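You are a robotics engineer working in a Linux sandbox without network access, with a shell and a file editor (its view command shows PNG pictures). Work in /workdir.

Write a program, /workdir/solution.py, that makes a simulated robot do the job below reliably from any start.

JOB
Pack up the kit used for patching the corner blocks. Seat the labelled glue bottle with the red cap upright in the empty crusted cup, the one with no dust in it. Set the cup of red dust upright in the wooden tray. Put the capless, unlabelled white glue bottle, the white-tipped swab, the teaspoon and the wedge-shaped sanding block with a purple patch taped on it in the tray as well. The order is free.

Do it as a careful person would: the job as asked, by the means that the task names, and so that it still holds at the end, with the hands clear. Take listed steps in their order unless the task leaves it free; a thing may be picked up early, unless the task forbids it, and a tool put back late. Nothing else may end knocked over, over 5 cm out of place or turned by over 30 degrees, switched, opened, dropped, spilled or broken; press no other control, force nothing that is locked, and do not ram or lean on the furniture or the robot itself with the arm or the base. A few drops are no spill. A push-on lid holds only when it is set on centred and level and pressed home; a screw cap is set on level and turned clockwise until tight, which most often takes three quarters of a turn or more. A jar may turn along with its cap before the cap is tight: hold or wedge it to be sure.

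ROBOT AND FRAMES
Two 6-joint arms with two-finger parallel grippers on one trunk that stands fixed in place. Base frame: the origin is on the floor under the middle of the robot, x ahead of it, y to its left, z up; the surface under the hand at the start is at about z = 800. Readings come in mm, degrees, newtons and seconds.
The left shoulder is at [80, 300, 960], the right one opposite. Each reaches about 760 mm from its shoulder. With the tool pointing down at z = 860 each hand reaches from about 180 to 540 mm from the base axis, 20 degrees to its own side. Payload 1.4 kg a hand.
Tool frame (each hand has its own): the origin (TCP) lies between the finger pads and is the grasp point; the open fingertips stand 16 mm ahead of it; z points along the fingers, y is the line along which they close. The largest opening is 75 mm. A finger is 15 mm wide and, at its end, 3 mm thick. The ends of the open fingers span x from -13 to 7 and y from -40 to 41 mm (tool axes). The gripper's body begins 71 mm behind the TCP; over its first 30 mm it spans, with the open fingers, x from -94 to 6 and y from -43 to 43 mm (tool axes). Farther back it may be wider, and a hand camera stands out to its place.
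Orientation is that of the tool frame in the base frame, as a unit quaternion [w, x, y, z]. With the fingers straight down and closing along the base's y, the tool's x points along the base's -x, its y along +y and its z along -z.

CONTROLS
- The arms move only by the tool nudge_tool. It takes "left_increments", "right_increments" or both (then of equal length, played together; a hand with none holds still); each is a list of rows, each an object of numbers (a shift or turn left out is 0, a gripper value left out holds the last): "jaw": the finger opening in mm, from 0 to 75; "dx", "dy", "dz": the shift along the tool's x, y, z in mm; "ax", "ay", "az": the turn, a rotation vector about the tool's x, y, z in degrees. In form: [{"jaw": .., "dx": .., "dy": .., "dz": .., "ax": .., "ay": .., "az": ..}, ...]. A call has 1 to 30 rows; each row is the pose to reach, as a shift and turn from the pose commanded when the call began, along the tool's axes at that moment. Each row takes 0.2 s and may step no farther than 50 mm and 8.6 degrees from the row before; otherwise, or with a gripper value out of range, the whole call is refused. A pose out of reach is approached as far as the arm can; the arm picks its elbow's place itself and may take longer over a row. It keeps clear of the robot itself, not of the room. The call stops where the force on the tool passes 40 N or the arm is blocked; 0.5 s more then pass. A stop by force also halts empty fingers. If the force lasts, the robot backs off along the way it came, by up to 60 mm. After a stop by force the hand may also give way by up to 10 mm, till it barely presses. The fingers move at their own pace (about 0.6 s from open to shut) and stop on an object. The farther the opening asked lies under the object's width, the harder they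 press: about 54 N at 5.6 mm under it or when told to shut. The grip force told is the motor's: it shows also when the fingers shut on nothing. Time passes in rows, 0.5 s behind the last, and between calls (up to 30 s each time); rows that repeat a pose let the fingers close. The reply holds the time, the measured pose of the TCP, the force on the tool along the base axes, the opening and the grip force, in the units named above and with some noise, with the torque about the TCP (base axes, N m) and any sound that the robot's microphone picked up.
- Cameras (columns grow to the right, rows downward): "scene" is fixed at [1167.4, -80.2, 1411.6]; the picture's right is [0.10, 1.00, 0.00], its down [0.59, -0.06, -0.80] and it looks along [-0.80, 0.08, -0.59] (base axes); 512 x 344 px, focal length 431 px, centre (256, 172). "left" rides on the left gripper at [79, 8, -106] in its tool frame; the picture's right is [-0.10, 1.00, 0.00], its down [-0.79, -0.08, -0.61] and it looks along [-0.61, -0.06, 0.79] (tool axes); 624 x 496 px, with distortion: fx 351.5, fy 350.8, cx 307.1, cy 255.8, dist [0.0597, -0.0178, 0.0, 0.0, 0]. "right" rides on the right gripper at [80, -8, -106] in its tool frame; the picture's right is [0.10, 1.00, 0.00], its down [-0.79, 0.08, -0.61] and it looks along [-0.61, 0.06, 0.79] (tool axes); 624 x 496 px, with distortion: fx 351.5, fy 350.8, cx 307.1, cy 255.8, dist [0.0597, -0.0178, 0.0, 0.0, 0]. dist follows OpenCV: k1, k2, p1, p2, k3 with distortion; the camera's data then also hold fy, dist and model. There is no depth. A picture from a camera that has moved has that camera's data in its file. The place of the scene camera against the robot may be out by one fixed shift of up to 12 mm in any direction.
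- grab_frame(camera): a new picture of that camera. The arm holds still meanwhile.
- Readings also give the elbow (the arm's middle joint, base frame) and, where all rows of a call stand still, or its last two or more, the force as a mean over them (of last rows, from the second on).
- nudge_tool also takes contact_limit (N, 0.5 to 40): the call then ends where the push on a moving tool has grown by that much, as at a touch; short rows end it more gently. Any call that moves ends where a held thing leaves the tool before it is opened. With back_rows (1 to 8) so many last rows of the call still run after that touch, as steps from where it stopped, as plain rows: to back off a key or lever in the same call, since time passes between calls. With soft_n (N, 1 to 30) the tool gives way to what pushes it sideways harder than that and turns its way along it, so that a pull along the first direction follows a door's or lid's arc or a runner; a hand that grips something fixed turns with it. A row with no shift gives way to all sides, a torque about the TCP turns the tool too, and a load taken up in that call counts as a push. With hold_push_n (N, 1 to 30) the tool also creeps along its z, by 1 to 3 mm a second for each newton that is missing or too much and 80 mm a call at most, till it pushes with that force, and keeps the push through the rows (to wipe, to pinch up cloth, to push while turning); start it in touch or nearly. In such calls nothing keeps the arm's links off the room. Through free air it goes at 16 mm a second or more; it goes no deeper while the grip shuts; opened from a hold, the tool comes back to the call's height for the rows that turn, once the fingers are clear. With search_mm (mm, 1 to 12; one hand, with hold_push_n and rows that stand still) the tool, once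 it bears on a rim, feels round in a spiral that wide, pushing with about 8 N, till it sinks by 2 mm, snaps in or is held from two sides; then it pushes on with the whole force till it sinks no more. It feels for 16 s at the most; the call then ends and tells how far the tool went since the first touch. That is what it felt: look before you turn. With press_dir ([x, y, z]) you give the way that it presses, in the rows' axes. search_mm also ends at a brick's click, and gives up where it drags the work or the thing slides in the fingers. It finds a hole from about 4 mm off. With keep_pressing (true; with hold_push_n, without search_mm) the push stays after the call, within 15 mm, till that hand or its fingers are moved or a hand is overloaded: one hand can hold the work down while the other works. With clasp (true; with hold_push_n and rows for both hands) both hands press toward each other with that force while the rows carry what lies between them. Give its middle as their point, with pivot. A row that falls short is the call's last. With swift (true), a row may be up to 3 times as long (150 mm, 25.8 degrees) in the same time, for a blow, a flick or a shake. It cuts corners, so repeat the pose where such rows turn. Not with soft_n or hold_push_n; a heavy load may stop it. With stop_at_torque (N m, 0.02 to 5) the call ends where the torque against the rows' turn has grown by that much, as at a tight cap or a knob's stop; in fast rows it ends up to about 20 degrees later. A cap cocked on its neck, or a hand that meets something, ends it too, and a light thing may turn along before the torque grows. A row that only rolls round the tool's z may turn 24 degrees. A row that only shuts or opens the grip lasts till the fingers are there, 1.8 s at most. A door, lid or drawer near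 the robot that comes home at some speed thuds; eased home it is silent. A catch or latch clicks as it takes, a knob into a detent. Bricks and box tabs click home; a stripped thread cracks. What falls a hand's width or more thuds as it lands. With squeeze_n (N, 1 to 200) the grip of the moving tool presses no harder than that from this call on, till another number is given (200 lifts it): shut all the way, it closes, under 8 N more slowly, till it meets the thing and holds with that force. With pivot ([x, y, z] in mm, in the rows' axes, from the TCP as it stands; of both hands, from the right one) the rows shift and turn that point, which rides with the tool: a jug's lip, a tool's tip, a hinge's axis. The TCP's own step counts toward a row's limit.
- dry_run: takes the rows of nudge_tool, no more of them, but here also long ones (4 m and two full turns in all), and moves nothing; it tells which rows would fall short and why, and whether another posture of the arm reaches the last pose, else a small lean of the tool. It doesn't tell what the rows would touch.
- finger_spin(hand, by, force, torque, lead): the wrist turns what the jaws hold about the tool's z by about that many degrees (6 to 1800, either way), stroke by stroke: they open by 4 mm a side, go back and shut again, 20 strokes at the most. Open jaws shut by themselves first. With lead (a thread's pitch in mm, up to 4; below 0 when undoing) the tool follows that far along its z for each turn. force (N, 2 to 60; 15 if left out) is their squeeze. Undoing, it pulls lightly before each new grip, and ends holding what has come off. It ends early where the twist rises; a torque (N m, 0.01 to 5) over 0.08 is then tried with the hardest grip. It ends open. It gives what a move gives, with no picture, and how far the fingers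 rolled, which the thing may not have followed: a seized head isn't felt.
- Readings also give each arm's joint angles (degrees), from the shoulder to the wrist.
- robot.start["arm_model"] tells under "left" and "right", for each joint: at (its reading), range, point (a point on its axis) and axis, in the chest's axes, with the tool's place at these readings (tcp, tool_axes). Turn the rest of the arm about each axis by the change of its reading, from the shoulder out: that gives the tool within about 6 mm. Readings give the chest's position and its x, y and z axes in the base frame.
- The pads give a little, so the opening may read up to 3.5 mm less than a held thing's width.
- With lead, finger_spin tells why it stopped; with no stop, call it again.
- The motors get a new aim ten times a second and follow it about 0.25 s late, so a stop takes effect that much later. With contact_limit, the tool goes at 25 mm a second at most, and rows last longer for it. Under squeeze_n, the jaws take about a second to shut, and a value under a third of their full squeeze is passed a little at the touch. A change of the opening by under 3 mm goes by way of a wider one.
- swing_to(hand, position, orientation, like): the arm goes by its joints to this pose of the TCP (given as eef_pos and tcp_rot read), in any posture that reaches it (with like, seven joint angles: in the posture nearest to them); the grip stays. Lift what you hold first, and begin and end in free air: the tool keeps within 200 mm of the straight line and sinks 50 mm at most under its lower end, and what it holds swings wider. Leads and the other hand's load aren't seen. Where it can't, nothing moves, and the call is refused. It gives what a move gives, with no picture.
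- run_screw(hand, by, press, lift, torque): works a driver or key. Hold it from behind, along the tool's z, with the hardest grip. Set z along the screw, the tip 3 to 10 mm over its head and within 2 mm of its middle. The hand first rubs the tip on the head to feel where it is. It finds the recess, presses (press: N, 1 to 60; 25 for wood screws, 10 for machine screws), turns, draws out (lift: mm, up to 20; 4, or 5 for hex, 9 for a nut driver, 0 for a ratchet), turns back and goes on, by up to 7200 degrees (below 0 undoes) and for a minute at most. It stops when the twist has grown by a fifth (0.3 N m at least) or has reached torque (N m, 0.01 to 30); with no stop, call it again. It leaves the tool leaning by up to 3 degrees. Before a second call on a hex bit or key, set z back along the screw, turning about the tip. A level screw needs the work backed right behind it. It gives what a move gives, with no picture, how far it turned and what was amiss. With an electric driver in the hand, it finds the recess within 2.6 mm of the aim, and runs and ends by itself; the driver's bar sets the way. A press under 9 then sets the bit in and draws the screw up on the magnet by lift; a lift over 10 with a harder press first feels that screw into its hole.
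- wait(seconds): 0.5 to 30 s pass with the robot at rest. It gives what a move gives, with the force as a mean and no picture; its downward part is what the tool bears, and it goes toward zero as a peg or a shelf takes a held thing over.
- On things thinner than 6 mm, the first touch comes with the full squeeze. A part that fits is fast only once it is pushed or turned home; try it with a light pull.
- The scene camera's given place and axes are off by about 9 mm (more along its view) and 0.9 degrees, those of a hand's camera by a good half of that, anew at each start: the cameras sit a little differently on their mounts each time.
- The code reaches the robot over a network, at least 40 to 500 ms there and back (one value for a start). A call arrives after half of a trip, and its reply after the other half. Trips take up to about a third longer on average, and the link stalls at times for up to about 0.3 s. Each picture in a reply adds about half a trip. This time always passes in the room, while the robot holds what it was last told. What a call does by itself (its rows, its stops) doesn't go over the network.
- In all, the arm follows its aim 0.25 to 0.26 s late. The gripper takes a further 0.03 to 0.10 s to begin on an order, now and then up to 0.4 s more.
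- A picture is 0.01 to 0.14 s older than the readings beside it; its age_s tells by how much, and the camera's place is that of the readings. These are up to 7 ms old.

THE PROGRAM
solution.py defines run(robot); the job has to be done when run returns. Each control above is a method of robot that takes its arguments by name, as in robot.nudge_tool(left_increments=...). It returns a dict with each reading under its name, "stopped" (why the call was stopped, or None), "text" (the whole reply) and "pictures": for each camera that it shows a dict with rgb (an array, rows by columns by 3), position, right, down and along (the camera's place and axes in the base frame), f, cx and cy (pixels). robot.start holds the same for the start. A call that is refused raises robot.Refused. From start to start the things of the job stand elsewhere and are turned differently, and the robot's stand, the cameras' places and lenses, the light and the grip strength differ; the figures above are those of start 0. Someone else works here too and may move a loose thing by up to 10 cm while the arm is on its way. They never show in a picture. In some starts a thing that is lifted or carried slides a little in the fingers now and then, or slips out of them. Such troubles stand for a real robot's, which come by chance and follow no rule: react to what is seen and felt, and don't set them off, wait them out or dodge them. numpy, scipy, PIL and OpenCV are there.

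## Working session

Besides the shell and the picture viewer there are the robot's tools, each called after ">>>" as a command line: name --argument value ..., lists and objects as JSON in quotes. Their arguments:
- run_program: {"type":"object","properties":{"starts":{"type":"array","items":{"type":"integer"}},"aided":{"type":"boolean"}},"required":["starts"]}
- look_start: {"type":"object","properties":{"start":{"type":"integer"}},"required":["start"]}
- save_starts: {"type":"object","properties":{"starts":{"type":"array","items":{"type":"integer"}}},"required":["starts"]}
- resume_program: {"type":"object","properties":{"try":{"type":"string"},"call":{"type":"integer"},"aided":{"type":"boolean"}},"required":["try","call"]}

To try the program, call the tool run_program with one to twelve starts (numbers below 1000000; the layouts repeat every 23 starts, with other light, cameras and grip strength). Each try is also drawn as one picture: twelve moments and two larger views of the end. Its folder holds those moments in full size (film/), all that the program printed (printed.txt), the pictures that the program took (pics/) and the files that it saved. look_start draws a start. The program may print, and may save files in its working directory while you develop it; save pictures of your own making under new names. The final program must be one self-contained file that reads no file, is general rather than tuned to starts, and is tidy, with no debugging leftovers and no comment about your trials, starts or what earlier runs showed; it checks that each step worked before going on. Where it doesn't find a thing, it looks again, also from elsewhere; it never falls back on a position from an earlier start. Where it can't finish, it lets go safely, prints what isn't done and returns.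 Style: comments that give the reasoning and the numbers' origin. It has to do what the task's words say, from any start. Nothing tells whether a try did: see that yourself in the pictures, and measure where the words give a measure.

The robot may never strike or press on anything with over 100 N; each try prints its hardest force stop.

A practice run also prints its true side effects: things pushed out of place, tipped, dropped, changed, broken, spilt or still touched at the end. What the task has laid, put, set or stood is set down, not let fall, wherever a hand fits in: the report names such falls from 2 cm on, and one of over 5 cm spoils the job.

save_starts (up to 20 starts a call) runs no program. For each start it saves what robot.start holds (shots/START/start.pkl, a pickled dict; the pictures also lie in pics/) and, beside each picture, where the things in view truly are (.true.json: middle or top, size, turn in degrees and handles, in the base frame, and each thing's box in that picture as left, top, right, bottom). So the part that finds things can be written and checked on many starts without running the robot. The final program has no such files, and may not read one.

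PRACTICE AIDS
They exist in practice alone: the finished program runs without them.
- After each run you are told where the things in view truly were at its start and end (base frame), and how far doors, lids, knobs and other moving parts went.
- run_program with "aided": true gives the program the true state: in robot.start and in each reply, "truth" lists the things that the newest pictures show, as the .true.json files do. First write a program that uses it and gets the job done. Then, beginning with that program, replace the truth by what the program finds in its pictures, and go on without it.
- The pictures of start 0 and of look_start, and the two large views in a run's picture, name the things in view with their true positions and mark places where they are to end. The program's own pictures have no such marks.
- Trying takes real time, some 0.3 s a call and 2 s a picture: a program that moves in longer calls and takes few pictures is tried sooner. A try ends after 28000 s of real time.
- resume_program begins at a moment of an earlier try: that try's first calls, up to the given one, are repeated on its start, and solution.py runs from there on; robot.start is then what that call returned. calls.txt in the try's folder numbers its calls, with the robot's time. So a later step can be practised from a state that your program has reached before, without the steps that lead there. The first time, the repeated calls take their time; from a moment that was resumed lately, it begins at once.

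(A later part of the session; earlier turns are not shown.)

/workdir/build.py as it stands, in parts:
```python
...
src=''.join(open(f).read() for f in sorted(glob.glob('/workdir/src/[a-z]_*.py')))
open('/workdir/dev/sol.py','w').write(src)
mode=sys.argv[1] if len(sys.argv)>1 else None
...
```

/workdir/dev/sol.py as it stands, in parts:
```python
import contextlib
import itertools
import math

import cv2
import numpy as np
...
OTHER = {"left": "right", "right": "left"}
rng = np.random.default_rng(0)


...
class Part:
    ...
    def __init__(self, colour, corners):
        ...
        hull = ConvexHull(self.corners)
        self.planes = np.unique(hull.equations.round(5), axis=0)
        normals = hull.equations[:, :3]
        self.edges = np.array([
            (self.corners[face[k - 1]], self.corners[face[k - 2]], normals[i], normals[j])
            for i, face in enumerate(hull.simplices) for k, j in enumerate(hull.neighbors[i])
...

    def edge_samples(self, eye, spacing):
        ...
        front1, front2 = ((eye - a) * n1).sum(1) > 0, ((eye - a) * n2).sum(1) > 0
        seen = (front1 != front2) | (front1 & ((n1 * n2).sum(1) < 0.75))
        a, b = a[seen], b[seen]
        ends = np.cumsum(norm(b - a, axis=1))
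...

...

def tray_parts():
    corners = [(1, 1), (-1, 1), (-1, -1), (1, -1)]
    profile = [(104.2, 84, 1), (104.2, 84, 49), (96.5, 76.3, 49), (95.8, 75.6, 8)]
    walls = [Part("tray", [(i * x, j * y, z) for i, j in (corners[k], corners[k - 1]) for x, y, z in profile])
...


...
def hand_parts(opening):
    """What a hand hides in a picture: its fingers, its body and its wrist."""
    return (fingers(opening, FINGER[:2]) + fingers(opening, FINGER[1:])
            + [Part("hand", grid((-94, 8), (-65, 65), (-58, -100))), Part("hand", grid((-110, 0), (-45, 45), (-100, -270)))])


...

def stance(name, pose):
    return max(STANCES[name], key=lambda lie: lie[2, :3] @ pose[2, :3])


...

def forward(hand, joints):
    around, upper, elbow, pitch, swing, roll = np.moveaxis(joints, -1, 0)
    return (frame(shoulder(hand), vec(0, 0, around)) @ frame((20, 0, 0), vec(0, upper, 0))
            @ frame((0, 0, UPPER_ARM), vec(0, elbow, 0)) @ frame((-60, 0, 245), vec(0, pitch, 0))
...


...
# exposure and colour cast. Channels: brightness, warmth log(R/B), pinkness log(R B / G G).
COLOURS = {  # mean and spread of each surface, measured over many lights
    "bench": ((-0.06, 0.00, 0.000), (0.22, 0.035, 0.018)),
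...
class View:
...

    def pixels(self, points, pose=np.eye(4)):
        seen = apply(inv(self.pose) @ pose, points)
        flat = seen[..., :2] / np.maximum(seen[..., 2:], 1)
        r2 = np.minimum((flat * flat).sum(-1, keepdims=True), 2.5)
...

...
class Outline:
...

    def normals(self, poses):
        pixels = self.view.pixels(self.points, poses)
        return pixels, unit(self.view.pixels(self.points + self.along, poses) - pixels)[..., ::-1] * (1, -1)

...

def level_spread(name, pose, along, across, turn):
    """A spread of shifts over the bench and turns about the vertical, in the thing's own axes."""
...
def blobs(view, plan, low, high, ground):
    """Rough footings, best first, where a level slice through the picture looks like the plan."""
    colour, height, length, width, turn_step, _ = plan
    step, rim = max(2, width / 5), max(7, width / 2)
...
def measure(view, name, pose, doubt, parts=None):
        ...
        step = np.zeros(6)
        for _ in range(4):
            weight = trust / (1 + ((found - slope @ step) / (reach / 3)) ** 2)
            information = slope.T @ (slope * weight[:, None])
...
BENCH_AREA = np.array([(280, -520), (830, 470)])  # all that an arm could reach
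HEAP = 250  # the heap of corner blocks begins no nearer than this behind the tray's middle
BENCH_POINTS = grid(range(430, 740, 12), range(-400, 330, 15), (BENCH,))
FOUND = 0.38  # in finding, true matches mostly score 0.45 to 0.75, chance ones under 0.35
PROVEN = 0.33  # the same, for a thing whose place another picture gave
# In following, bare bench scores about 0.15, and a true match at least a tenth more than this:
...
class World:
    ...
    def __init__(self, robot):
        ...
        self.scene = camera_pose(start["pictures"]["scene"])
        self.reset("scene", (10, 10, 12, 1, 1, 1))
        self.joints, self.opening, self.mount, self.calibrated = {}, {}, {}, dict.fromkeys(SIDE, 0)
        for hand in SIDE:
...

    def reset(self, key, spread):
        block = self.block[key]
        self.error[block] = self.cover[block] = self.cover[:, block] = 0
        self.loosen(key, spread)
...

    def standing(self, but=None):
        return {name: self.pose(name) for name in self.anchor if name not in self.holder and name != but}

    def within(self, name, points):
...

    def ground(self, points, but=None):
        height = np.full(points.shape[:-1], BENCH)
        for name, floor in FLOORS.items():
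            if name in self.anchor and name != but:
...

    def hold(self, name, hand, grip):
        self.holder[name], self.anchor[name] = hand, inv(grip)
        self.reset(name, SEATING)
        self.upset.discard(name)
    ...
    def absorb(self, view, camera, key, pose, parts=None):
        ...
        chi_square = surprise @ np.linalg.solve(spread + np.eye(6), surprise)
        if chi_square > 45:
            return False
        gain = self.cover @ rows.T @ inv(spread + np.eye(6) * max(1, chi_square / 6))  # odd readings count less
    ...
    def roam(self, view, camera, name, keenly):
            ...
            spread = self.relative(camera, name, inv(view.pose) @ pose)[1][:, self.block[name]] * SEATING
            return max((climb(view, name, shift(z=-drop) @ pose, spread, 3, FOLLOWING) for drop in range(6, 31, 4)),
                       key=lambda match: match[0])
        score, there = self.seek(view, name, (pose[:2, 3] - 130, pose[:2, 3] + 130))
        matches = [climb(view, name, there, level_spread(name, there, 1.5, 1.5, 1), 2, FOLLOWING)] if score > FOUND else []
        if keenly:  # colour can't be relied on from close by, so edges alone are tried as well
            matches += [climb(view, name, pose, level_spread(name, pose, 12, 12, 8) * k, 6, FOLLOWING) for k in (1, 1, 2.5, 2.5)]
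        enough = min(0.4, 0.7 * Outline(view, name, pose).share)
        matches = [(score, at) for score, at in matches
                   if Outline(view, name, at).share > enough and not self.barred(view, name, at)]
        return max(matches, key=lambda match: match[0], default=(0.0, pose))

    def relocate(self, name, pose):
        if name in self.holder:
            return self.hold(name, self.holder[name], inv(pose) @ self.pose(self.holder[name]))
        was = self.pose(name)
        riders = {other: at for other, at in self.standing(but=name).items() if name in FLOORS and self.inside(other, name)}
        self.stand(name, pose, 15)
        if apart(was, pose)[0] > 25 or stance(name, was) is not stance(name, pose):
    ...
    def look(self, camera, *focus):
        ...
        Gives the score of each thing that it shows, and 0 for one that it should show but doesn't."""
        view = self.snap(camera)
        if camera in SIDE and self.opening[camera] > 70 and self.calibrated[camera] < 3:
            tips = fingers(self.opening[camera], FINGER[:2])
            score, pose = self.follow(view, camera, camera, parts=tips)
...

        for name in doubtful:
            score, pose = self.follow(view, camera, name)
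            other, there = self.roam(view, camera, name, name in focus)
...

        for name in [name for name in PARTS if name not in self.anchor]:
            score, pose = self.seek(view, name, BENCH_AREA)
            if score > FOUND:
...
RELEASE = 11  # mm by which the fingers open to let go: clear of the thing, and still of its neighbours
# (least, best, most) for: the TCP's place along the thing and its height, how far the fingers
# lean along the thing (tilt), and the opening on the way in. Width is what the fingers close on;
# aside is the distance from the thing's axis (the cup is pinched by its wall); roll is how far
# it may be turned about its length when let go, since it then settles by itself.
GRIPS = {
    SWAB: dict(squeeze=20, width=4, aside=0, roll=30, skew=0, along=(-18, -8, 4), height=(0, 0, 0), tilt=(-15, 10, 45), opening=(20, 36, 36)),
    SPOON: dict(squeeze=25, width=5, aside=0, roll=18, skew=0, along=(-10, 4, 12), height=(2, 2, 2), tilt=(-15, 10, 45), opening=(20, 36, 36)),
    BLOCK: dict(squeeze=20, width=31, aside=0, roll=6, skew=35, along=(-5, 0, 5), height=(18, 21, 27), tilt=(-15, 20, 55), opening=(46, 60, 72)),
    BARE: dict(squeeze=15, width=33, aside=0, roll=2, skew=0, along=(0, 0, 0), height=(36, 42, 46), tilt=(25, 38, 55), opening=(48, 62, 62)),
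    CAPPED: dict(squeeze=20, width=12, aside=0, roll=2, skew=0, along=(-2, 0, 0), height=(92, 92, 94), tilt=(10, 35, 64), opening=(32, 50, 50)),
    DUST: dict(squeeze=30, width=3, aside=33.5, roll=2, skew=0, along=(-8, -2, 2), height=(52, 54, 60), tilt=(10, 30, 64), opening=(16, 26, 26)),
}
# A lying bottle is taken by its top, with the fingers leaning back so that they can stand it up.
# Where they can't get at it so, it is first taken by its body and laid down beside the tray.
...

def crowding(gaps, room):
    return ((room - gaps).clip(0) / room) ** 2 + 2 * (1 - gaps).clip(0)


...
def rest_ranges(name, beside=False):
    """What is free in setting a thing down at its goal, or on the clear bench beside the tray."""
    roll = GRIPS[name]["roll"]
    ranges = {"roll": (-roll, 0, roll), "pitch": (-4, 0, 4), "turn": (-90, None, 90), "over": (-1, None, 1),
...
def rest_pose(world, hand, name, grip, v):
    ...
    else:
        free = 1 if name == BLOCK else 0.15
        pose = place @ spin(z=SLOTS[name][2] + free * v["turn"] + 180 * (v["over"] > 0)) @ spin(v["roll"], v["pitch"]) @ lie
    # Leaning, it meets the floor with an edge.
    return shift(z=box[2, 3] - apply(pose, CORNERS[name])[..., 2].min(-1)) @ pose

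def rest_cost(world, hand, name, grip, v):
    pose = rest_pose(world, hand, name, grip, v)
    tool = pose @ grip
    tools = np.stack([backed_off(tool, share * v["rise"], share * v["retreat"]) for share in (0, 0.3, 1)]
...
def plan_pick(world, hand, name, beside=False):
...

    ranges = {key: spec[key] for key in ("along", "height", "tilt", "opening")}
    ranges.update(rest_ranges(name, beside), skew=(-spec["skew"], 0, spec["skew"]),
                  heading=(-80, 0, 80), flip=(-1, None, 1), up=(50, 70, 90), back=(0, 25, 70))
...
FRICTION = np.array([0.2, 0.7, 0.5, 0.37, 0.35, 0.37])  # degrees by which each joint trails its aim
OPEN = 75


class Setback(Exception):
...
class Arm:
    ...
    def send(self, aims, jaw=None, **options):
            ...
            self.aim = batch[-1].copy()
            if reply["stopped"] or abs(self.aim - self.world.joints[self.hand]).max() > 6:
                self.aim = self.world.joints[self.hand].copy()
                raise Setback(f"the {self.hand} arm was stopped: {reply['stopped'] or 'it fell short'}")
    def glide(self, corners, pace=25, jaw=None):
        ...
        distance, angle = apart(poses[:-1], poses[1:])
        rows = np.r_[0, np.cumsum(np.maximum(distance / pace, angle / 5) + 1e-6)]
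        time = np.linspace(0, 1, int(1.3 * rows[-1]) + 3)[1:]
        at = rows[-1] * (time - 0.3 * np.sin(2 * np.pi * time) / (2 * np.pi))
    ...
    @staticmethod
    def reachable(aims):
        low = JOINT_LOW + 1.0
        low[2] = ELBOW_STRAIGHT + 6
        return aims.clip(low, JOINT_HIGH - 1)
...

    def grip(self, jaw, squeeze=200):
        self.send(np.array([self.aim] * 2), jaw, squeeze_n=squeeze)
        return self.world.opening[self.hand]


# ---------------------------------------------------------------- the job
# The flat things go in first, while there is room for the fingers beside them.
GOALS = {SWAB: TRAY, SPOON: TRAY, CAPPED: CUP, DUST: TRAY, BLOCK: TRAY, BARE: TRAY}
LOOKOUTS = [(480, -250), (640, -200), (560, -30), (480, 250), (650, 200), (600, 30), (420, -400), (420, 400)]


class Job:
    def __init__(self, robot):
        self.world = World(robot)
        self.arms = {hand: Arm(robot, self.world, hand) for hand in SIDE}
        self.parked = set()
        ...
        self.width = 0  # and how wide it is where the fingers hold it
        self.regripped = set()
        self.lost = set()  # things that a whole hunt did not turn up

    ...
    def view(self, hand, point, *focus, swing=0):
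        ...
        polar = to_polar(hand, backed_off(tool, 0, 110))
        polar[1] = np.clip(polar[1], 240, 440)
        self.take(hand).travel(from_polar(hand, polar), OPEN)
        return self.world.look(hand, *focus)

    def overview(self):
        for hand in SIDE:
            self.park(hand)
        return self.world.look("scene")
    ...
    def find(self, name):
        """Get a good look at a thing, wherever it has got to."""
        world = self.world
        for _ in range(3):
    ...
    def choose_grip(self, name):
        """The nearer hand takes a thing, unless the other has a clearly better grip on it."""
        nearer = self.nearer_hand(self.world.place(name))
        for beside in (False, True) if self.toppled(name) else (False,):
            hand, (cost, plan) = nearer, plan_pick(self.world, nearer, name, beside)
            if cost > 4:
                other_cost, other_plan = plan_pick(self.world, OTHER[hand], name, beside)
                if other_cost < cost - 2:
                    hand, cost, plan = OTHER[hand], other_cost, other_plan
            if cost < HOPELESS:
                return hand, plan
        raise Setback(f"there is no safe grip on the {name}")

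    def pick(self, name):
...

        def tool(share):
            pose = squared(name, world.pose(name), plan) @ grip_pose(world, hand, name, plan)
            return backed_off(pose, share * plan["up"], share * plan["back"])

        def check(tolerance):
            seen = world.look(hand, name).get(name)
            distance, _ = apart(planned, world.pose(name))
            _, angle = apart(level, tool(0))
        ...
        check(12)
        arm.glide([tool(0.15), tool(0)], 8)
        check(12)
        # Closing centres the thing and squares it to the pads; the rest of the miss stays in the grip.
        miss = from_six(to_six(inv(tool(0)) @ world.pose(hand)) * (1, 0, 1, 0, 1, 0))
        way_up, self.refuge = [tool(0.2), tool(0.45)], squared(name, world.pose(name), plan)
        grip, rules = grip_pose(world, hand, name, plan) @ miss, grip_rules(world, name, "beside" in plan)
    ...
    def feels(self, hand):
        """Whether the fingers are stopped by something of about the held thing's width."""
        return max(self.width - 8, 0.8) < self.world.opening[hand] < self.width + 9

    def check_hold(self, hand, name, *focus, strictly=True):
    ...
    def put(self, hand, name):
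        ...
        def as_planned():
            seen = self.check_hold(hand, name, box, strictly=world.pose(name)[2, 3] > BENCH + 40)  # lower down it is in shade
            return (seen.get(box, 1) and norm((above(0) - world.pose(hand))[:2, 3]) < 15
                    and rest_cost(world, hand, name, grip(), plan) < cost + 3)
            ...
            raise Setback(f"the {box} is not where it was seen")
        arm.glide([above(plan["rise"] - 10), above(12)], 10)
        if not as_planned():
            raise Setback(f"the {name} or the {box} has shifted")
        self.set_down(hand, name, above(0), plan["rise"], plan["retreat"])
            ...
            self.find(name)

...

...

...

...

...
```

```bash
cd /workdir && cat > dev/t_short.py <<'E'
import glob,re,sys,numpy as np
rows=[]
for f in sorted(glob.glob('runs/01[01]_*/notes.txt')+glob.glob('runs/009_*/notes.txt')):
    L=open(f).read().split('\n')
    for i,l in enumerate(L):
        m=re.search(r'glide (\w) \[([^]]*)\] err \[([^]]*)\].*Fz (\S+) op (\S+)',l)
        if not m: continue
        g=np.array(m[2].split(),float); e=np.array(m[3].split(),float)
        nxt=[x for x in L[i+1:i+4] if 'grip' in x or 'glide' in x]
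        kind='other'
        if nxt and 'grip 0' in nxt[0]: kind='grasp'
        elif nxt and 'grip' in nxt[0] and 'stand' in ' '.join(L[i+1:i+4]): kind='setdown'
        elif g[2]>960: kind='high'
        rows.append((kind,f.split('/')[1],l[:4],g,e,float(m[4]),float(m[5])))
for k in ('grasp','setdown','high','other'):
    R=[r for r in rows if r[0]==k]; E=np.array([r[4] for r in R])
    print(k,len(R),'norm pct',np.percentile(np.linalg.norm(E,axis=1),[50,90,99,100]).round(1),'z',np.percentile(E[:,2],[0,1,50,99,100]).round(1),'Fz',np.percentile([r[5] for r in R],[0,1,50,99,100]).round(1))
    for r in sorted(R,key=lambda r:-np.linalg.norm(r[4]))[:5]: print('   ',r[1:])
E
python3 dev/t_short.py; cat dev/drop.py | tail -30
```

```text
grasp 132 norm pct [ 2.   4.   7.4 10.5] z [-4.4 -3.8 -0.4  7.3 10.2] Fz [-1.1 -0.9  1.4  4.5  5.3]
    ('009_start18', ' 80 ', array([677., -53., 857.]), array([ 2.2, -1.1, 10.2]), 0.9, 20.7)
    ('011_start38', ' 79 ', array([750., 109., 858.]), array([ 0.6, -0. ,  8. ]), 2.2, 20.8)
    ('010_start26', '122 ', array([419., 324., 845.]), array([-4. , -0.7, -4.4]), 2.3, 59.6)
    ('010_start0', ' 83 ', array([754., 120., 858.]), array([ 0.5, -0.4,  5.6]), 1.6, 21.7)
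    ('010_start24', '272 ', array([374., 179., 841.]), array([-3.4,  2.1, -3.8]), 1.9, 61.6)
setdown 135 norm pct [ 3.1  5.1 11.7 19.3] z [-4.4 -3.2  2.6 11.5 19.1] Fz [-3.8 -3.1  3.   6.1 10.6]
    ('010_start24', '261 ', array([685., 153., 821.]), array([-1.7,  2.3, 19.1]), 10.6, 30.6)
    ('010_start27', '129 ', array([516.,  36., 836.]), array([ 2.6, -1. , 11.6]), 6.2, 32.0)
    ('010_start29', '150 ', array([528.,  41., 838.]), array([-0.5,  0.7, 11.2]), 5.9, 32.0)
    ('010_start2', '135 ', array([474.,  47., 851.]), array([ 5.5, -1.3,  5.8]), 4.4, 32.0)
    ('011_start42', ' 88 ', array([559., -53., 865.]), array([ 4.5, -3.4,  4.3]), 3.7, 5.0)
high 527 norm pct [2.  3.7 4.9 6.7] z [-4.5 -4.2 -0.4  2.7  3.2] Fz [-6.6 -5.5 -1.6  3.7  4.3]
    ('011_start39', '148 ', array([ 174., -545., 1030.]), array([-3.4,  5.6, -1.6]), -1.0, 75.0)
    ('009_start0', ' 57 ', array([ 174.,  545., 1030.]), array([ 0. , -5.5,  0.1]), -0.6, 74.9)
    ('009_start0', ' 54 ', array([ 174., -545., 1030.]), array([-4. ,  1.9,  3.2]), -0.5, 74.5)
    ('011_start38', '  6 ', array([ 382., -292.,  990.]), array([-1.6,  3.7, -3.3]), 2.4, 75.1)
    ('009_start0', ' 48 ', array([ 174., -545., 1030.]), array([-2.6,  4.2, -0.5]), 3.6, 74.5)
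other 776 norm pct [ 2.7  5.5 10.6 15.3] z [-14.4 -10.   -2.    2.4   5. ] Fz [-5.6 -3.9 -0.4  3.3  5.6]
    ('010_start27', ' 81 ', array([686.,  58., 898.]), array([ -4.1,   3. , -14.4]), -2.2, 6.0)
    ('009_start0', '203 ', array([714., 145., 927.]), array([ -4.4,  -1.7, -12.2]), -0.4, 5.9)
    ('011_start42', '129 ', array([557.,  26., 862.]), array([ -5.3,   2. , -11.5]), -1.3, 32.0)
    ('011_start34', ' 81 ', array([648.,  92., 890.]), array([ -4.8,   1.1, -11.4]), -2.0, 4.9)
    ('011_start39', ' 90 ', array([627., -18., 892.]), array([ -4.7,   2. , -11.1]), -1.0, 5.7)
_wrap(None, 'plan_rest', lambda r, w, h, n, *a, **k: _note('REST', h[0], n, '%.1f' % r[0], _fmt(r[-1])))
_wrap(None, 'plan_travel', lambda r, *a, **k: r[0] > 3 and _note('  travel cost %.1f' % r[0]))
_wrap(World, 'stand', lambda r, w, n, *a, **k: _note('  stand', n, w.place(n).round(), [i for i, l in enumerate(STANCES[n]) if l is w.anchor[n]]))
import copy
_SNAP, _snap0 = [], World.snap
def _snap(w, cam):
    _SNAP.append((_S['n'] + 1, cam, copy.deepcopy({k: v for k, v in w.__dict__.items() if k != 'robot'}))); return _snap0(w, cam)
World.snap = _snap
_wrap(World, 'relocate', lambda r, w, n, *a, **k: _note('  RELOCATE', n))
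_run, _print = run, print
def print(*a): _note('PRINT', *a); _print(_S['n'], *a)
def run(robot):
    t = time.process_time()
    try: _run(_Proxy(robot))
    except Exception: _note(traceback.format_exc()); _print(traceback.format_exc()[-600:])
    _note('cpu', round(time.process_time() - t), 'clock', _S['last']['clock'])
    open('notes.txt', 'w').write('\n'.join(_TXT) + '\n'); pickle.dump(_LOG, open('log.pkl', 'wb')); pickle.dump(_SNAP, open('snap.pkl', 'wb'))

# ---- practice only: let things fall on the way, to exercise the recovery
_DROP, _send, _r = {CAPPED: 20, BARE: 20, BLOCK: 30, SPOON: 10, SWAB: 0}, Arm.send, np.random.default_rng(int(time.time()))
def _sab(arm, aims, jaw=None, **k):
    name = arm.world.held(arm.hand)
    if name in _DROP and len(aims) > 14:
        tilt = _DROP.pop(name); n = int(len(aims) * _r.uniform(0.2, 0.45)); _send(arm, aims[:n], jaw, **k); _note('DROP', name)
        if tilt:
            p = to_polar(arm.hand, arm.world.pose(arm.hand)); p[5] += tilt if p[5] < 45 else 15; p[4] += _r.choice([-1, 1]) * (35 if name == BLOCK else 15); p[2] += 25; p[1] = min(p[1], 470)
            with contextlib.suppress(Setback): arm.glide([from_polar(arm.hand, p)])
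        arm.grip(75); arm.grip(75); arm.grip(0); raise Setback('dropped for practice')
    return _send(arm, aims, jaw, **k)
Arm.send = _sab
```

```bash
cd /workdir && cp -r src /tmp/src_014 && cat dev/ed.py; python3 -m pyflakes --version; python3 -m black --version; python3 -m pycodestyle --version; awk 'length>120{print FILENAME":"FNR": "length}' src/*.py | wc -l; awk 'length>120{print FILENAME":"FNR": "$0}' src/*.py | cut -c1-200
```

```text
def edit(p,pairs):
    s=open(p).read()
    for a,b in pairs:
        assert s.count(a)==1,(p,a,s.count(a))
        s=s.replace(a,b)
    open(p,'w').write(s)
24
src/a_geometry.py:158:             + [Part("hand", grid((-94, 8), (-65, 65), (-58, -100))), Part("hand", grid((-110, 0), (-45, 45), (-100, -270)))])
src/a_geometry.py:176:             strip("handle", (25, 1.5, 12.5), (-50, 4.1, 0)), strip("handle", (-49, 4.1, 0), (-66, 4.1, 1.5), (-69, 2, 1.7))],
src/a_geometry.py:202:     SPOON: np.vstack([grid(np.linspace(-70, 25, 8), (-3, 3), (4,)), lathe((1, 5), sides=10) * (22.5, 14.2, 1) + (48, 0, 0)]),
src/b_vision.py:243:     tries = sorted((attempt(foot @ spin(z=turn) @ lie, spread, 1) for foot in starts for turn in turns), key=lambda t: -t[0])
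src/b_vision.py:284:     floor = np.diag([0.3 ** 2 + (0.4 * outline.pixel) ** 2] * 3 + [(60 / np.ptp(outline.points, axis=0).max()) ** 2] * 3)
src/c_world.py:186:         return max((climb(view, key, pose, spread, rounds, FOLLOWING, parts) for _ in range(rounds - 2)), key=lambda t: t[0])
src/c_world.py:200:         return any(gap(other, at, points).min() < -5 or (other in ROUND and other != CUP and norm(at[:3, 3] - place) < 25)
src/c_world.py:205:         matches = [search(view, name, lie, *area, lambda points: self.ground(points, name), lambda pose: self.barred(view, name, pose))
src/c_world.py:230:         matches = [climb(view, name, there, level_spread(name, there, 1.5, 1.5, 1), 2, FOLLOWING)] if score > FOUND else []
src/c_world.py:232:             matches += [climb(view, name, pose, level_spread(name, pose, 12, 12, 8) * k, 6, FOLLOWING) for k in (1, 1, 2.5, 2.5)]
src/c_world.py:242:         riders = {other: at for other, at in self.standing(but=name).items() if name in FLOORS and self.inside(other, name)}
src/c_world.py:289:             self.proven.update(name for name in scores if scores[name] and likeness(view, name, self.pose(name)) > PROVEN)
src/d_plan.py:13:     SWAB: dict(squeeze=20, width=4, aside=0, roll=30, skew=0, along=(-18, -8, 4), height=(0, 0, 0), tilt=(-15, 10, 45), opening=(20, 36, 36)),
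src/d_plan.py:14:     SPOON: dict(squeeze=25, width=5, aside=0, roll=18, skew=0, along=(-10, 4, 12), height=(2, 2, 2), tilt=(-15, 10, 45), opening=(20, 36, 36)),
src/d_plan.py:15:     BLOCK: dict(squeeze=20, width=31, aside=0, roll=6, skew=35, along=(-5, 0, 5), height=(18, 21, 27), tilt=(-15, 20, 55), opening=(46, 60, 72)),
src/d_plan.py:16:     BARE: dict(squeeze=15, width=33, aside=0, roll=2, skew=0, along=(0, 0, 0), height=(36, 42, 46), tilt=(25, 38, 55), opening=(48, 62, 62)),
src/d_plan.py:17:     CAPPED: dict(squeeze=20, width=12, aside=0, roll=2, skew=0, along=(-2, 0, 0), height=(92, 92, 94), tilt=(10, 35, 64), opening=(32, 50, 50)),
src/d_plan.py:18:     DUST: dict(squeeze=30, width=3, aside=33.5, roll=2, skew=0, along=(-8, -2, 2), height=(52, 54, 60), tilt=(10, 30, 64), opening=(16, 26, 26)),
src/d_plan.py:22: BY_THE_BODY = dict(GRIPS[BARE], skew=30, along=(-24, -8, 0), height=(18, 18, 24), tilt=(-15, 15, 45), opening=(43, 58, 62))
src/d_plan.py:42:     points = np.concatenate([finger, finger * (1, -1, 1), np.broadcast_to(balls[:, :3], finger.shape[:-2] + (len(balls), 3))], -2)
src/d_plan.py:143:     tests = np.r_[np.arange(1, 6) / 6, np.linspace(1, 2, 4 + int(max(distance / 15, angle / 8))), 2 + np.arange(1, 6) / 6]
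src/d_plan.py:224:         pose = place @ spin(z=SLOTS[name][2] + free * v["turn"] + 180 * (v["over"] > 0)) @ spin(v["roll"], v["pitch"]) @ lie
src/d_plan.py:245:         cost += 0.2 * clash(waiting, skin, room=8) + ((v["u"] - SLOTS[name][0]) ** 2 + (v["v"] - SLOTS[name][1]) ** 2) / 45 ** 2
src/e_job.py:236:             seen = self.check_hold(hand, name, box, strictly=world.pose(name)[2, 3] > BENCH + 40)  # lower down it is in shade
python3.13: No module named pyflakes
python3.13: No module named black
python3.13: No module named pycodestyle
```

```bash
cd /workdir && cat > /tmp/tidy1.py <<'E'
import sys; sys.path.insert(0,'/workdir/dev')
from ed import edit
edit('src/a_geometry.py',[
('import contextlib\n','''"""Packs the patching kit: the labelled bottle into the empty cup, the other five things into the tray.

Each thing is modelled as a few convex, coloured pieces and found by laying that shape over a picture.
A filter joins all pictures into the poses of the things and the errors of the arms and cameras. Grips,
resting places and ways are planned clear of everything in that filter. The things are then moved one
by one, with a look after each step; when a step fails, the thing is found again and tried anew.
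"""
import contextlib
'''),
('''rng = np.random.default_rng(0)
''','''rng = np.random.default_rng(0)  # for the random searches
'''),
('''        self.planes = np.unique(hull.equations.round(5), axis=0)
        normals = hull.equations[:, :3]
        self.edges = np.array([
''','''        self.planes = np.unique(hull.equations.round(5), axis=0)
        normals = hull.equations[:, :3]
        self.edges = np.array([  # two ends, and the normals of the two faces that meet there
'''),
('''        seen = (front1 != front2) | (front1 & ((n1 * n2).sum(1) < 0.75))
''','''        seen = (front1 != front2) | (front1 & ((n1 * n2).sum(1) < 0.75))  # a crease shows from 40 degrees on
'''),
('''def tray_parts():
    corners''','''def tray_parts():
    """Four walls from one cross-section, and the floor."""
    corners'''),
('''    return (fingers(opening, FINGER[:2]) + fingers(opening, FINGER[1:])
            + [Part("hand", grid((-94, 8), (-65, 65), (-58, -100))), Part("hand", grid((-110, 0), (-45, 45), (-100, -270)))])
''','''    body, wrist = grid((-94, 8), (-65, 65), (-58, -100)), grid((-110, 0), (-45, 45), (-100, -270))
    return fingers(opening, FINGER[:2]) + fingers(opening, FINGER[1:]) + [Part("hand", body), Part("hand", wrist)]
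'''),
('''            strip("handle", (25, 1.5, 12.5), (-50, 4.1, 0)), strip("handle", (-49, 4.1, 0), (-66, 4.1, 1.5), (-69, 2, 1.7))],
''','''            strip("handle", (25, 1.5, 12.5), (-50, 4.1, 0)),
            strip("handle", (-49, 4.1, 0), (-66, 4.1, 1.5), (-69, 2, 1.7))],
'''),
('''    SPOON: np.vstack([grid(np.linspace(-70, 25, 8), (-3, 3), (4,)), lathe((1, 5), sides=10) * (22.5, 14.2, 1) + (48, 0, 0)]),
''','''    SPOON: np.vstack([grid(np.linspace(-70, 25, 8), (-3, 3), (4,)),
                      lathe((1, 5), sides=10) * (22.5, 14.2, 1) + (48, 0, 0)]),
'''),
('''def stance(name, pose):
''','''def stance(name, pose):
    """The way of resting that is nearest to a pose."""
'''),
('''def forward(hand, joints):
''','''def forward(hand, joints):
    """The tool pose for joint angles."""
'''),
])
edit('src/b_vision.py',[
('COLOURS = {  # mean and spread of each surface, measured over many lights','COLOURS = {  # mean and spread of each surface, measured from pictures of it in sun and shade'),
('''    def pixels(self, points, pose=np.eye(4)):
''','''    def pixels(self, points, pose=np.eye(4)):
        """Where points of a pose's frame lie in the picture. The distortion holds only near the picture."""
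'''),
('''    def normals(self, poses):
''','''    def normals(self, poses):
        """The edge points in the picture, and the directions square to the outline there."""
'''),
('''    """Rough footings, best first, where a level slice through the picture looks like the plan."""
''','''    """Rough footings, best first, where a level slice through the picture looks like the plan:
    the colour fills it and stops at its rim, with plain ground all round."""
'''),
('''    tries = sorted((attempt(foot @ spin(z=turn) @ lie, spread, 1) for foot in starts for turn in turns), key=lambda t: -t[0])
    tries = sorted((attempt(pose, 0.7 * spread, 4) for _, pose in tries[:most]), key=lambda t: -t[0])
''','''    tries = ranked(attempt(foot @ spin(z=turn) @ lie, spread, 1) for foot in starts for turn in turns)
    tries = ranked(attempt(pose, 0.7 * spread, 4) for _, pose in tries[:most])
'''),
('''def level_spread(''','''def ranked(matches):
    """(score, pose) pairs, the best first."""
    return sorted(matches, key=lambda match: -match[0])


def level_spread('''),
('''    floor = np.diag([0.3 ** 2 + (0.4 * outline.pixel) ** 2] * 3 + [(60 / np.ptp(outline.points, axis=0).max()) ** 2] * 3)
''','''    length = np.ptp(outline.points, axis=0).max()
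    floor = np.diag([0.3 ** 2 + (0.4 * outline.pixel) ** 2] * 3 + [(60 / length) ** 2] * 3)
'''),
('''        for _ in range(4):
            weight''','''        for _ in range(4):  # least squares, in which stray edges count for less each time
            weight'''),
])
edit('src/c_world.py',[
('''HEAP = 250  # the heap of corner blocks begins no nearer than this behind the tray's middle
BENCH_POINTS = grid(range(430, 740, 12), range(-400, 330, 15), (BENCH,))
FOUND = 0.38  # in finding, true matches mostly score 0.45 to 0.75, chance ones under 0.35
''','''HEAP = 250  # the heap of corner blocks begins no nearer than this behind the tray's middle
BENCH_POINTS = grid(range(430, 740, 12), range(-400, 330, 15), (BENCH,))  # where the bench's colour is read
FOUND = 0.38  # in finding, a true match scores 0.45 to 0.75, a chance one under 0.35
'''),
('''        self.reset("scene", (10, 10, 12, 1, 1, 1))
        self.joints,''','''        self.reset("scene", (10, 10, 12, 1, 1, 1))  # this and the spreads below follow the task's figures
        self.joints,'''),
('''    def reset(self, key, spread):
''','''    def reset(self, key, spread):
        """Forget what is known of one error: it is zero, give or take `spread`."""
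'''),
('''    def standing(self, but=None):
''','''    def standing(self, but=None):
        """The poses of all known things that no hand holds."""
'''),
('''    def ground(self, points, but=None):
''','''    def ground(self, points, but=None):
        """The height of what a thing would stand on at these points."""
'''),
('''    def hold(self, name, hand, grip):
''','''    def hold(self, name, hand, grip):
        """Note a thing as held; `grip` is the tool's pose in the thing's frame."""
'''),
('''        if chi_square > 45:
''','''        if chi_square > 45:  # a true match gives about 6, one for each freedom
'''),
('''        return max((climb(view, key, pose, spread, rounds, FOLLOWING, parts) for _ in range(rounds - 2)), key=lambda t: t[0])
''','''        return ranked(climb(view, key, pose, spread, rounds, FOLLOWING, parts) for _ in range(rounds - 2))[0]
'''),
('''        return any(gap(other, at, points).min() < -5 or (other in ROUND and other != CUP and norm(at[:3, 3] - place) < 25)
                   for other, at in others.items())
''','''        return any(gap(other, at, points).min() < -5 or (other in (DUST, CAPPED, BARE) and norm(at[:3, 3] - place) < 25)
                   for other, at in others.items())
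'''),
('''        matches = [search(view, name, lie, *area, lambda points: self.ground(points, name), lambda pose: self.barred(view, name, pose))
                   for lie in STANCES[name][:None if name in self.upset else 1]]
        return max(matches, key=lambda match: match[0])

    def snap(self, camera):
''','''        ground, barred = partial(self.ground, but=name), partial(self.barred, view, name)
        lies = STANCES[name] if name in self.upset else STANCES[name][:1]
        return ranked(search(view, name, lie, *area, ground, barred) for lie in lies)[0]

    def snap(self, camera):
        """Take a picture and make it ready for matching."""
'''),
('''            return max((climb(view, name, shift(z=-drop) @ pose, spread, 3, FOLLOWING) for drop in range(6, 31, 4)),
                       key=lambda match: match[0])
        score, there = self.seek(view, name, (pose[:2, 3] - 130, pose[:2, 3] + 130))
        matches = [climb(view, name, there, level_spread(name, there, 1.5, 1.5, 1), 2, FOLLOWING)] if score > FOUND else []
        if keenly:  # colour can't be relied on from close by, so edges alone are tried as well
            matches += [climb(view, name, pose, level_spread(name, pose, 12, 12, 8) * k, 6, FOLLOWING) for k in (1, 1, 2.5, 2.5)]
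        enough = min(0.4, 0.7 * Outline(view, name, pose).share)
''','''            drops = range(6, 31, 4)  # from what following covers to the length of the pads, twice over
            return ranked(climb(view, name, shift(z=-drop) @ pose, spread, 3, FOLLOWING) for drop in drops)[0]
        matches = []
        score, there = self.seek(view, name, (pose[:2, 3] - 130, pose[:2, 3] + 130))
        if score > FOUND:
            matches.append(climb(view, name, there, level_spread(name, there, 1.5, 1.5, 1), 2, FOLLOWING))
        if keenly:  # colour can't be relied on from close by, so edges alone are tried as well
            spread = level_spread(name, pose, 12, 12, 8)
            matches += [climb(view, name, pose, spread * wider, 6, FOLLOWING) for wider in (1, 1, 2.5, 2.5)]
        enough = min(0.4, 0.7 * Outline(view, name, pose).share)  # a mere scrap of outline fits anywhere
'''),
('''        return max(matches, key=lambda match: match[0], default=(0.0, pose))

    def relocate(self, name, pose):
        if name in self.holder:
            return self.hold(name, self.holder[name], inv(pose) @ self.pose(self.holder[name]))
        was = self.pose(name)
        riders = {other: at for other, at in self.standing(but=name).items() if name in FLOORS and self.inside(other, name)}
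''','''        return ranked([*matches, (0.0, pose)])[0]

    def relocate(self, name, pose):
        """Note that a thing has slid or been moved. What stands in it has gone along."""
        if name in self.holder:
            self.hold(name, self.holder[name], inv(pose) @ self.pose(self.holder[name]))
            return
        was, others = self.pose(name), self.standing(but=name)
        riders = {other: at for other, at in others.items() if name in FLOORS and self.inside(other, name)}
'''),
('''        view = self.snap(camera)
        if camera in SIDE and self.opening''','''        view = self.snap(camera)
        # The wide-open fingertips tell how the camera sits on its hand.
        if camera in SIDE and self.opening'''),
('''        for name in doubtful:
''','''        # Whatever is in focus or fits badly may have moved: its old place has to beat the best other.
        for name in doubtful:
'''),
('''        for name in [name for name in PARTS if name not in self.anchor]:
''','''        # Things that are not known yet are sought all over the bench.
        for name in [name for name in PARTS if name not in self.anchor]:
'''),
('''            self.proven.update(name for name in scores if scores[name] and likeness(view, name, self.pose(name)) > PROVEN)
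''','''            self.proven.update(name for name, score in scores.items()
                               if score and likeness(view, name, self.pose(name)) > PROVEN)
'''),
])
edit('src/a_geometry.py',[('import math\n','import math\nfrom functools import partial\n')])
edit('src/d_plan.py',[
('''# (least, best, most) for: the TCP's place along the thing and its height, how far the fingers
# lean along the thing (tilt), and the opening on the way in. Width is what the fingers close on;
# aside is the distance from the thing's axis (the cup is pinched by its wall); roll is how far
# it may be turned about its length when let go, since it then settles by itself.
GRIPS = {
    SWAB: dict(squeeze=20, width=4, aside=0, roll=30, skew=0, along=(-18, -8, 4), height=(0, 0, 0), tilt=(-15, 10, 45), opening=(20, 36, 36)),
    SPOON: dict(squeeze=25, width=5, aside=0, roll=18, skew=0, along=(-10, 4, 12), height=(2, 2, 2), tilt=(-15, 10, 45), opening=(20, 36, 36)),
    BLOCK: dict(squeeze=20, width=31, aside=0, roll=6, skew=35, along=(-5, 0, 5), height=(18, 21, 27), tilt=(-15, 20, 55), opening=(46, 60, 72)),
    BARE: dict(squeeze=15, width=33, aside=0, roll=2, skew=0, along=(0, 0, 0), height=(36, 42, 46), tilt=(25, 38, 55), opening=(48, 62, 62)),
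    CAPPED: dict(squeeze=20, width=12, aside=0, roll=2, skew=0, along=(-2, 0, 0), height=(92, 92, 94), tilt=(10, 35, 64), opening=(32, 50, 50)),
    DUST: dict(squeeze=30, width=3, aside=33.5, roll=2, skew=0, along=(-8, -2, 2), height=(52, 54, 60), tilt=(10, 30, 64), opening=(16, 26, 26)),
}
''','''# Each thing is held near its balance or above it. The labelled bottle is taken by its cap, which
# leaves room in the cup; the dust cup is about as wide as the jaws open, so it is pinched by its wall.
#   squeeze  N: many times the thing's weight, and least on the open bottle, which could ooze
#   width    what the fingers close on; aside: how far from the thing's axis
#   skew     how far off square the fingers may come, since the closing pads turn the thing
#   roll     how far it may be turned about its length when let go, since it then settles by itself
# and as (least, best, most):
#   along, height  the TCP's place on the thing
#   tilt     how far the fingers lean along the thing, for reach and to keep the wrist off tall things
#   opening  on the way in: wide for a safe approach, narrow between neighbours
GRIPS = {
    SWAB: dict(squeeze=20, width=4, aside=0, skew=0, roll=30,
               along=(-18, -8, 4), height=(0, 0, 0), tilt=(-15, 10, 45), opening=(20, 36, 36)),
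    SPOON: dict(squeeze=25, width=5, aside=0, skew=0, roll=18,
                along=(-10, 4, 12), height=(2, 2, 2), tilt=(-15, 10, 45), opening=(20, 36, 36)),
    BLOCK: dict(squeeze=20, width=31, aside=0, skew=35, roll=6,
                along=(-5, 0, 5), height=(18, 21, 27), tilt=(-15, 20, 55), opening=(46, 60, 72)),
    BARE: dict(squeeze=15, width=33, aside=0, skew=0, roll=2,
               along=(0, 0, 0), height=(36, 42, 46), tilt=(25, 38, 55), opening=(48, 62, 62)),
    CAPPED: dict(squeeze=20, width=12, aside=0, skew=0, roll=2,
                 along=(-2, 0, 0), height=(92, 92, 94), tilt=(10, 35, 64), opening=(32, 50, 50)),
    DUST: dict(squeeze=30, width=3, aside=33.5, skew=0, roll=2,
               along=(-8, -2, 2), height=(52, 54, 60), tilt=(10, 30, 64), opening=(16, 26, 26)),
}
'''),
('''BY_THE_BODY = dict(GRIPS[BARE], skew=30, along=(-24, -8, 0), height=(18, 18, 24), tilt=(-15, 15, 45), opening=(43, 58, 62))
BY_THE_TOP = dict(GRIPS[CAPPED], squeeze=45, height=(18, 18, 20), tilt=(-34, -15, 45))
''','''BY_THE_BODY = dict(GRIPS[BARE], skew=30,
                   along=(-24, -8, 0), height=(18, 18, 24), tilt=(-15, 15, 45), opening=(43, 58, 62))
BY_THE_TOP = dict(GRIPS[CAPPED], squeeze=45, height=(18, 18, 20), tilt=(-34, -15, 45))  # firm: the body overhangs
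'''),
('''    points = np.concatenate([finger, finger * (1, -1, 1), np.broadcast_to(balls[:, :3], finger.shape[:-2] + (len(balls), 3))], -2)
''','''    centres = np.broadcast_to(balls[:, :3], finger.shape[:-2] + (len(balls), 3))
    points = np.concatenate([finger, finger * (1, -1, 1), centres], -2)
'''),
('''def crowding(gaps, room):
''','''def crowding(gaps, room):
    """Cost of a gap: it rises to 1 as the wanted room is used up, and steeply on touching."""
'''),
('''    tests = np.r_[np.arange(1, 6) / 6, np.linspace(1, 2, 4 + int(max(distance / 15, angle / 8))), 2 + np.arange(1, 6) / 6]
''','''    ends, between = np.arange(1, 6) / 6, np.linspace(1, 2, 4 + int(max(distance / 15, angle / 8)))
    tests = np.r_[ends, between, 2 + ends]
'''),
('''    """What is free in setting a thing down at its goal, or on the clear bench beside the tray."""
''','''    """What is free in setting a thing down at its goal, or on the clear bench beside the tray:
    its place (u, v), how it is turned, and how far the hand then rises and draws back."""
'''),
('''        free = 1 if name == BLOCK else 0.15
        pose = place @ spin(z=SLOTS[name][2] + free * v["turn"] + 180 * (v["over"] > 0)) @ spin(v["roll"], v["pitch"]) @ lie
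''','''        free = 1 if name == BLOCK else 0.15  # the long things fit only along the tray
        turn = SLOTS[name][2] + free * v["turn"] + 180 * (v["over"] > 0)
        pose = place @ spin(z=turn) @ spin(v["roll"], v["pitch"]) @ lie
'''),
('''def rest_cost(world, hand, name, grip, v):
''','''def rest_cost(world, hand, name, grip, v):
    """Cost of a resting place, of the hand's way in and out, and of taking room that others need."""
'''),
('''        cost += 0.2 * clash(waiting, skin, room=8) + ((v["u"] - SLOTS[name][0]) ** 2 + (v["v"] - SLOTS[name][1]) ** 2) / 45 ** 2
''','''        off_slot = np.hypot(v["u"] - SLOTS[name][0], v["v"] - SLOTS[name][1])
        cost += 0.2 * clash(waiting, skin, room=8) + (off_slot / 45) ** 2
'''),
('''    ranges = {key: spec[key] for key in ("along", "height", "tilt", "opening")}
''','''    # Heading: from where a round thing is approached; flip: from which end or side; up, back: the way in.
    ranges = {key: spec[key] for key in ("along", "height", "tilt", "opening")}
'''),
])
edit('src/e_job.py',[
('''OPEN = 75
''','''OPEN = 75
BLOCKED = 12  # mm: a free hand sags under its aim, so one that stays this far above it rests on something
'''),
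('''            if reply["stopped"] or abs(self.aim - self.world.joints[self.hand]).max() > 6:
''','''            if reply["stopped"] or abs(self.aim - self.world.joints[self.hand]).max() > 6:  # far more than any sag
'''),
('''        rows = np.r_[0, np.cumsum(np.maximum(distance / pace, angle / 5) + 1e-6)]
''','''        rows = np.r_[0, np.cumsum(np.maximum(distance / pace, angle / 5) + 1e-6)]  # a row may turn 8.6 degrees
'''),
('''    def reachable(aims):
''','''    def reachable(aims):
        """Keep aims inside the joints' ranges, and the elbow short of straight."""
'''),
('''    def grip(self, jaw, squeeze=200):
        self.send(np.array([self.aim] * 2), jaw, squeeze_n=squeeze)
        return self.world.opening[self.hand]
''','''    def grip(self, jaw, squeeze=200):
        self.send(np.array([self.aim] * 2), jaw, squeeze_n=squeeze)

    def blocked(self, goal):
        return (self.world.pose(self.hand) - goal)[2, 3] > BLOCKED
'''),
('''LOOKOUTS = [''','''# Places for a hand's camera to search from; together its views cover the bench within reach.
LOOKOUTS = ['''),
('''class Job:
    def __init__''','''class Job:
    """The steps of the job. Each raises a Setback unless it has seen or felt that it worked."""

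    def __init__'''),
('''        self.regripped = set()
''','''        self.regripped = set()  # things that were already given a fresh grip for not showing in the fingers
'''),
('''        polar[1] = np.clip(polar[1], 240, 440)
''','''        polar[1] = np.clip(polar[1], 240, 440)  # the radii that the arm reaches with ease at this height
'''),
('''    def overview(self):
''','''    def overview(self):
        """Look with the scene camera while both arms are out of its way."""
'''),
('''        """Get a good look at a thing, wherever it has got to."""
''','''        """Get a good look at a thing: from three sides where it should be, or else wherever it has got to."""
'''),
('''        """The nearer hand takes a thing, unless the other has a clearly better grip on it."""
        nearer = self.nearer_hand(self.world.place(name))
        for beside in (False, True) if self.toppled(name) else (False,):
            hand, (cost, plan) = nearer, plan_pick(self.world, nearer, name, beside)
            if cost > 4:
                other_cost, other_plan = plan_pick(self.world, OTHER[hand], name, beside)
                if other_cost < cost - 2:
                    hand, cost, plan = OTHER[hand], other_cost, other_plan
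            if cost < HOPELESS:
                return hand, plan
        raise Setback(f"there is no safe grip on the {name}")
''','''        """The nearer hand takes a thing straight to its goal, unless another way is clearly safer:
        the other hand, or first laying a toppled bottle beside the tray."""
        nearer = self.nearer_hand(self.world.place(name))
        ways = [(0, nearer, False), (2, OTHER[nearer], False)]  # (handicap, hand, beside)
        if self.toppled(name):
            ways += [(3, nearer, True), (5, OTHER[nearer], True)]
        least, choice = math.inf, None
        for handicap, hand, beside in ways:
            if least > handicap + 2:
                cost, plan = plan_pick(self.world, hand, name, beside)
                if cost < min(HOPELESS, least - handicap):
                    least, choice = cost + handicap, (hand, plan)
        if choice is None:
            raise Setback(f"there is no safe grip on the {name}")
        return choice
'''),
('''        def tool(share):
            pose = squared''','''        def tool(share):
            """The hand's pose with this share of the way in still to go."""
            pose = squared'''),
('''        def check(tolerance):
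''','''        def check(tolerance):
            """The hand follows a small change; a greater one needs a new plan."""
'''),
('''        arm.glide([tool(0.15), tool(0)], 8)
        check(12)
''','''        arm.glide([tool(0.15), tool(0)], 8)
        if arm.blocked(tool(0)):
            raise Setback(f"the hand could not get down to the {name}")
        check(12)
'''),
('''        """Whether the fingers are stopped by something of about the held thing's width."""
''','''        """Whether the fingers are stopped by something of about the held thing's width.
        The pads give, and a thing may sit askew; empty fingers shut to 0."""
'''),
('''            seen = self.check_hold(hand, name, box, strictly=world.pose(name)[2, 3] > BENCH + 40)  # lower down it is in shade
''','''            """Whether the hand is over the planned place, and that is still about as safe."""
            shaded = world.pose(name)[2, 3] < BENCH + 40
            seen = self.check_hold(hand, name, box, strictly=not shaded)
'''),
('''        arm.glide([above(plan["rise"] - 10), above(12)], 10)
        if not as_planned():
''','''        arm.glide([above(plan["rise"] - 10), above(12)], 10)
        if arm.blocked(above(12)):  # it hangs lower than it seems, so a fresh grip is needed
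            arm.glide([above(plan["rise"] + BLOCKED)], 10)
            self.put_back(name)
            raise Setback(f"the {name} touched down too early")
        if not as_planned():
'''),
('''            if not name and world.opening[hand] < 70:
                arm.grip(world.opening[hand] + RELEASE if world.opening[hand] < 15 else world.opening[hand])
''','''            if not name and world.opening[hand] < 70:  # nothing may be pinched on the way up
                arm.grip(world.opening[hand] + RELEASE * (world.opening[hand] < 15))
'''),
('''        """Leave a thing that can't be delivered where it came from."""
''','''        """Set the held thing down at its refuge, which is mostly where it came from."""
'''),
('''    def done(self, name):
        world = self.world
        return name in world.proven - set(world.holder) and world.inside(name, GOALS[name]) and not self.toppled(name)

    def fetch(self, name):
''','''    def done(self, name):
        """Whether a thing has been recognised, and rests in its goal the right way up."""
        world = self.world
        return name in world.proven - set(world.holder) and world.inside(name, GOALS[name]) and not self.toppled(name)

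    def fetch(self, name):
        """One try at bringing a thing to its goal, from wherever it is now."""
'''),
('''    def deliver(self, name):
        for _ in range(5):
            if not self.done(name) and name not in self.lost:
                self.attempt(self.fetch, name)
        if name in self.world.holder:
            self.attempt(self.put_back, name)
''','''    def deliver(self, name):
        """Try several times, and in any case end with empty hands."""
        for _ in range(5):
            if not self.done(name) and name not in self.lost:
                self.attempt(self.fetch, name)
        for _ in range(3):
            if name in self.world.holder:
                self.attempt(self.put_back, name)
'''),
])
E
python3 /tmp/tidy1.py && sed -i 's/round(jaw), .->., r,/round(jaw), "->", arm.world.opening[arm.hand],/' dev/dbg.py dev/drop.py && python3 build.py && awk 'length>120{print FILENAME":"FNR": "$0}' dev/sol.py; cat > dev/unused.py <<'E'
import ast,re,sys
src=open('/workdir/dev/sol.py').read(); t=ast.parse(src)
names=set()
for n in ast.walk(t):
    if isinstance(n,(ast.FunctionDef,ast.ClassDef)): names.add(n.name)
    elif isinstance(n,ast.Name) and isinstance(n.ctx,ast.Store): names.add(n.id)
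    elif isinstance(n,ast.Attribute) and isinstance(n.ctx,ast.Store): names.add(n.attr)
    elif isinstance(n,ast.alias): names.add(n.asname or n.name)
used={n.id for n in ast.walk(t) if isinstance(n,ast.Name) and isinstance(n.ctx,ast.Load)}|{n.attr for n in ast.walk(t) if isinstance(n,ast.Attribute) and isinstance(n.ctx,ast.Load)}
print(sorted(names-used))
for f in ast.walk(t):
    if isinstance(f,ast.FunctionDef):
        st={a.arg for a in f.args.args}|{n.id for n in ast.walk(f) if isinstance(n,ast.Name) and isinstance(n.ctx,ast.Store)}
        ld={n.id for n in ast.walk(f) if isinstance(n,ast.Name) and isinstance(n.ctx,ast.Load)}
        if st-ld-{'_','self'}: print(f.name,st-ld-{'_','self'})
E
python3 dev/unused.py; grep -n '"->"' dev/dbg.py dev/drop.py | cut -c1-150
```

```text
['_', '__init__', 'lean', 'run']
dev/dbg.py:51:_wrap(Arm, 'grip', lambda r, arm, jaw, *a, **k: _note('  grip', round(jaw), "->", arm.world.opening[arm.hand], _S['last'][arm.hand + '_g
dev/drop.py:51:_wrap(Arm, 'grip', lambda r, arm, jaw, *a, **k: _note('  grip', round(jaw), "->", arm.world.opening[arm.hand], _S['last'][arm.hand + '_
```

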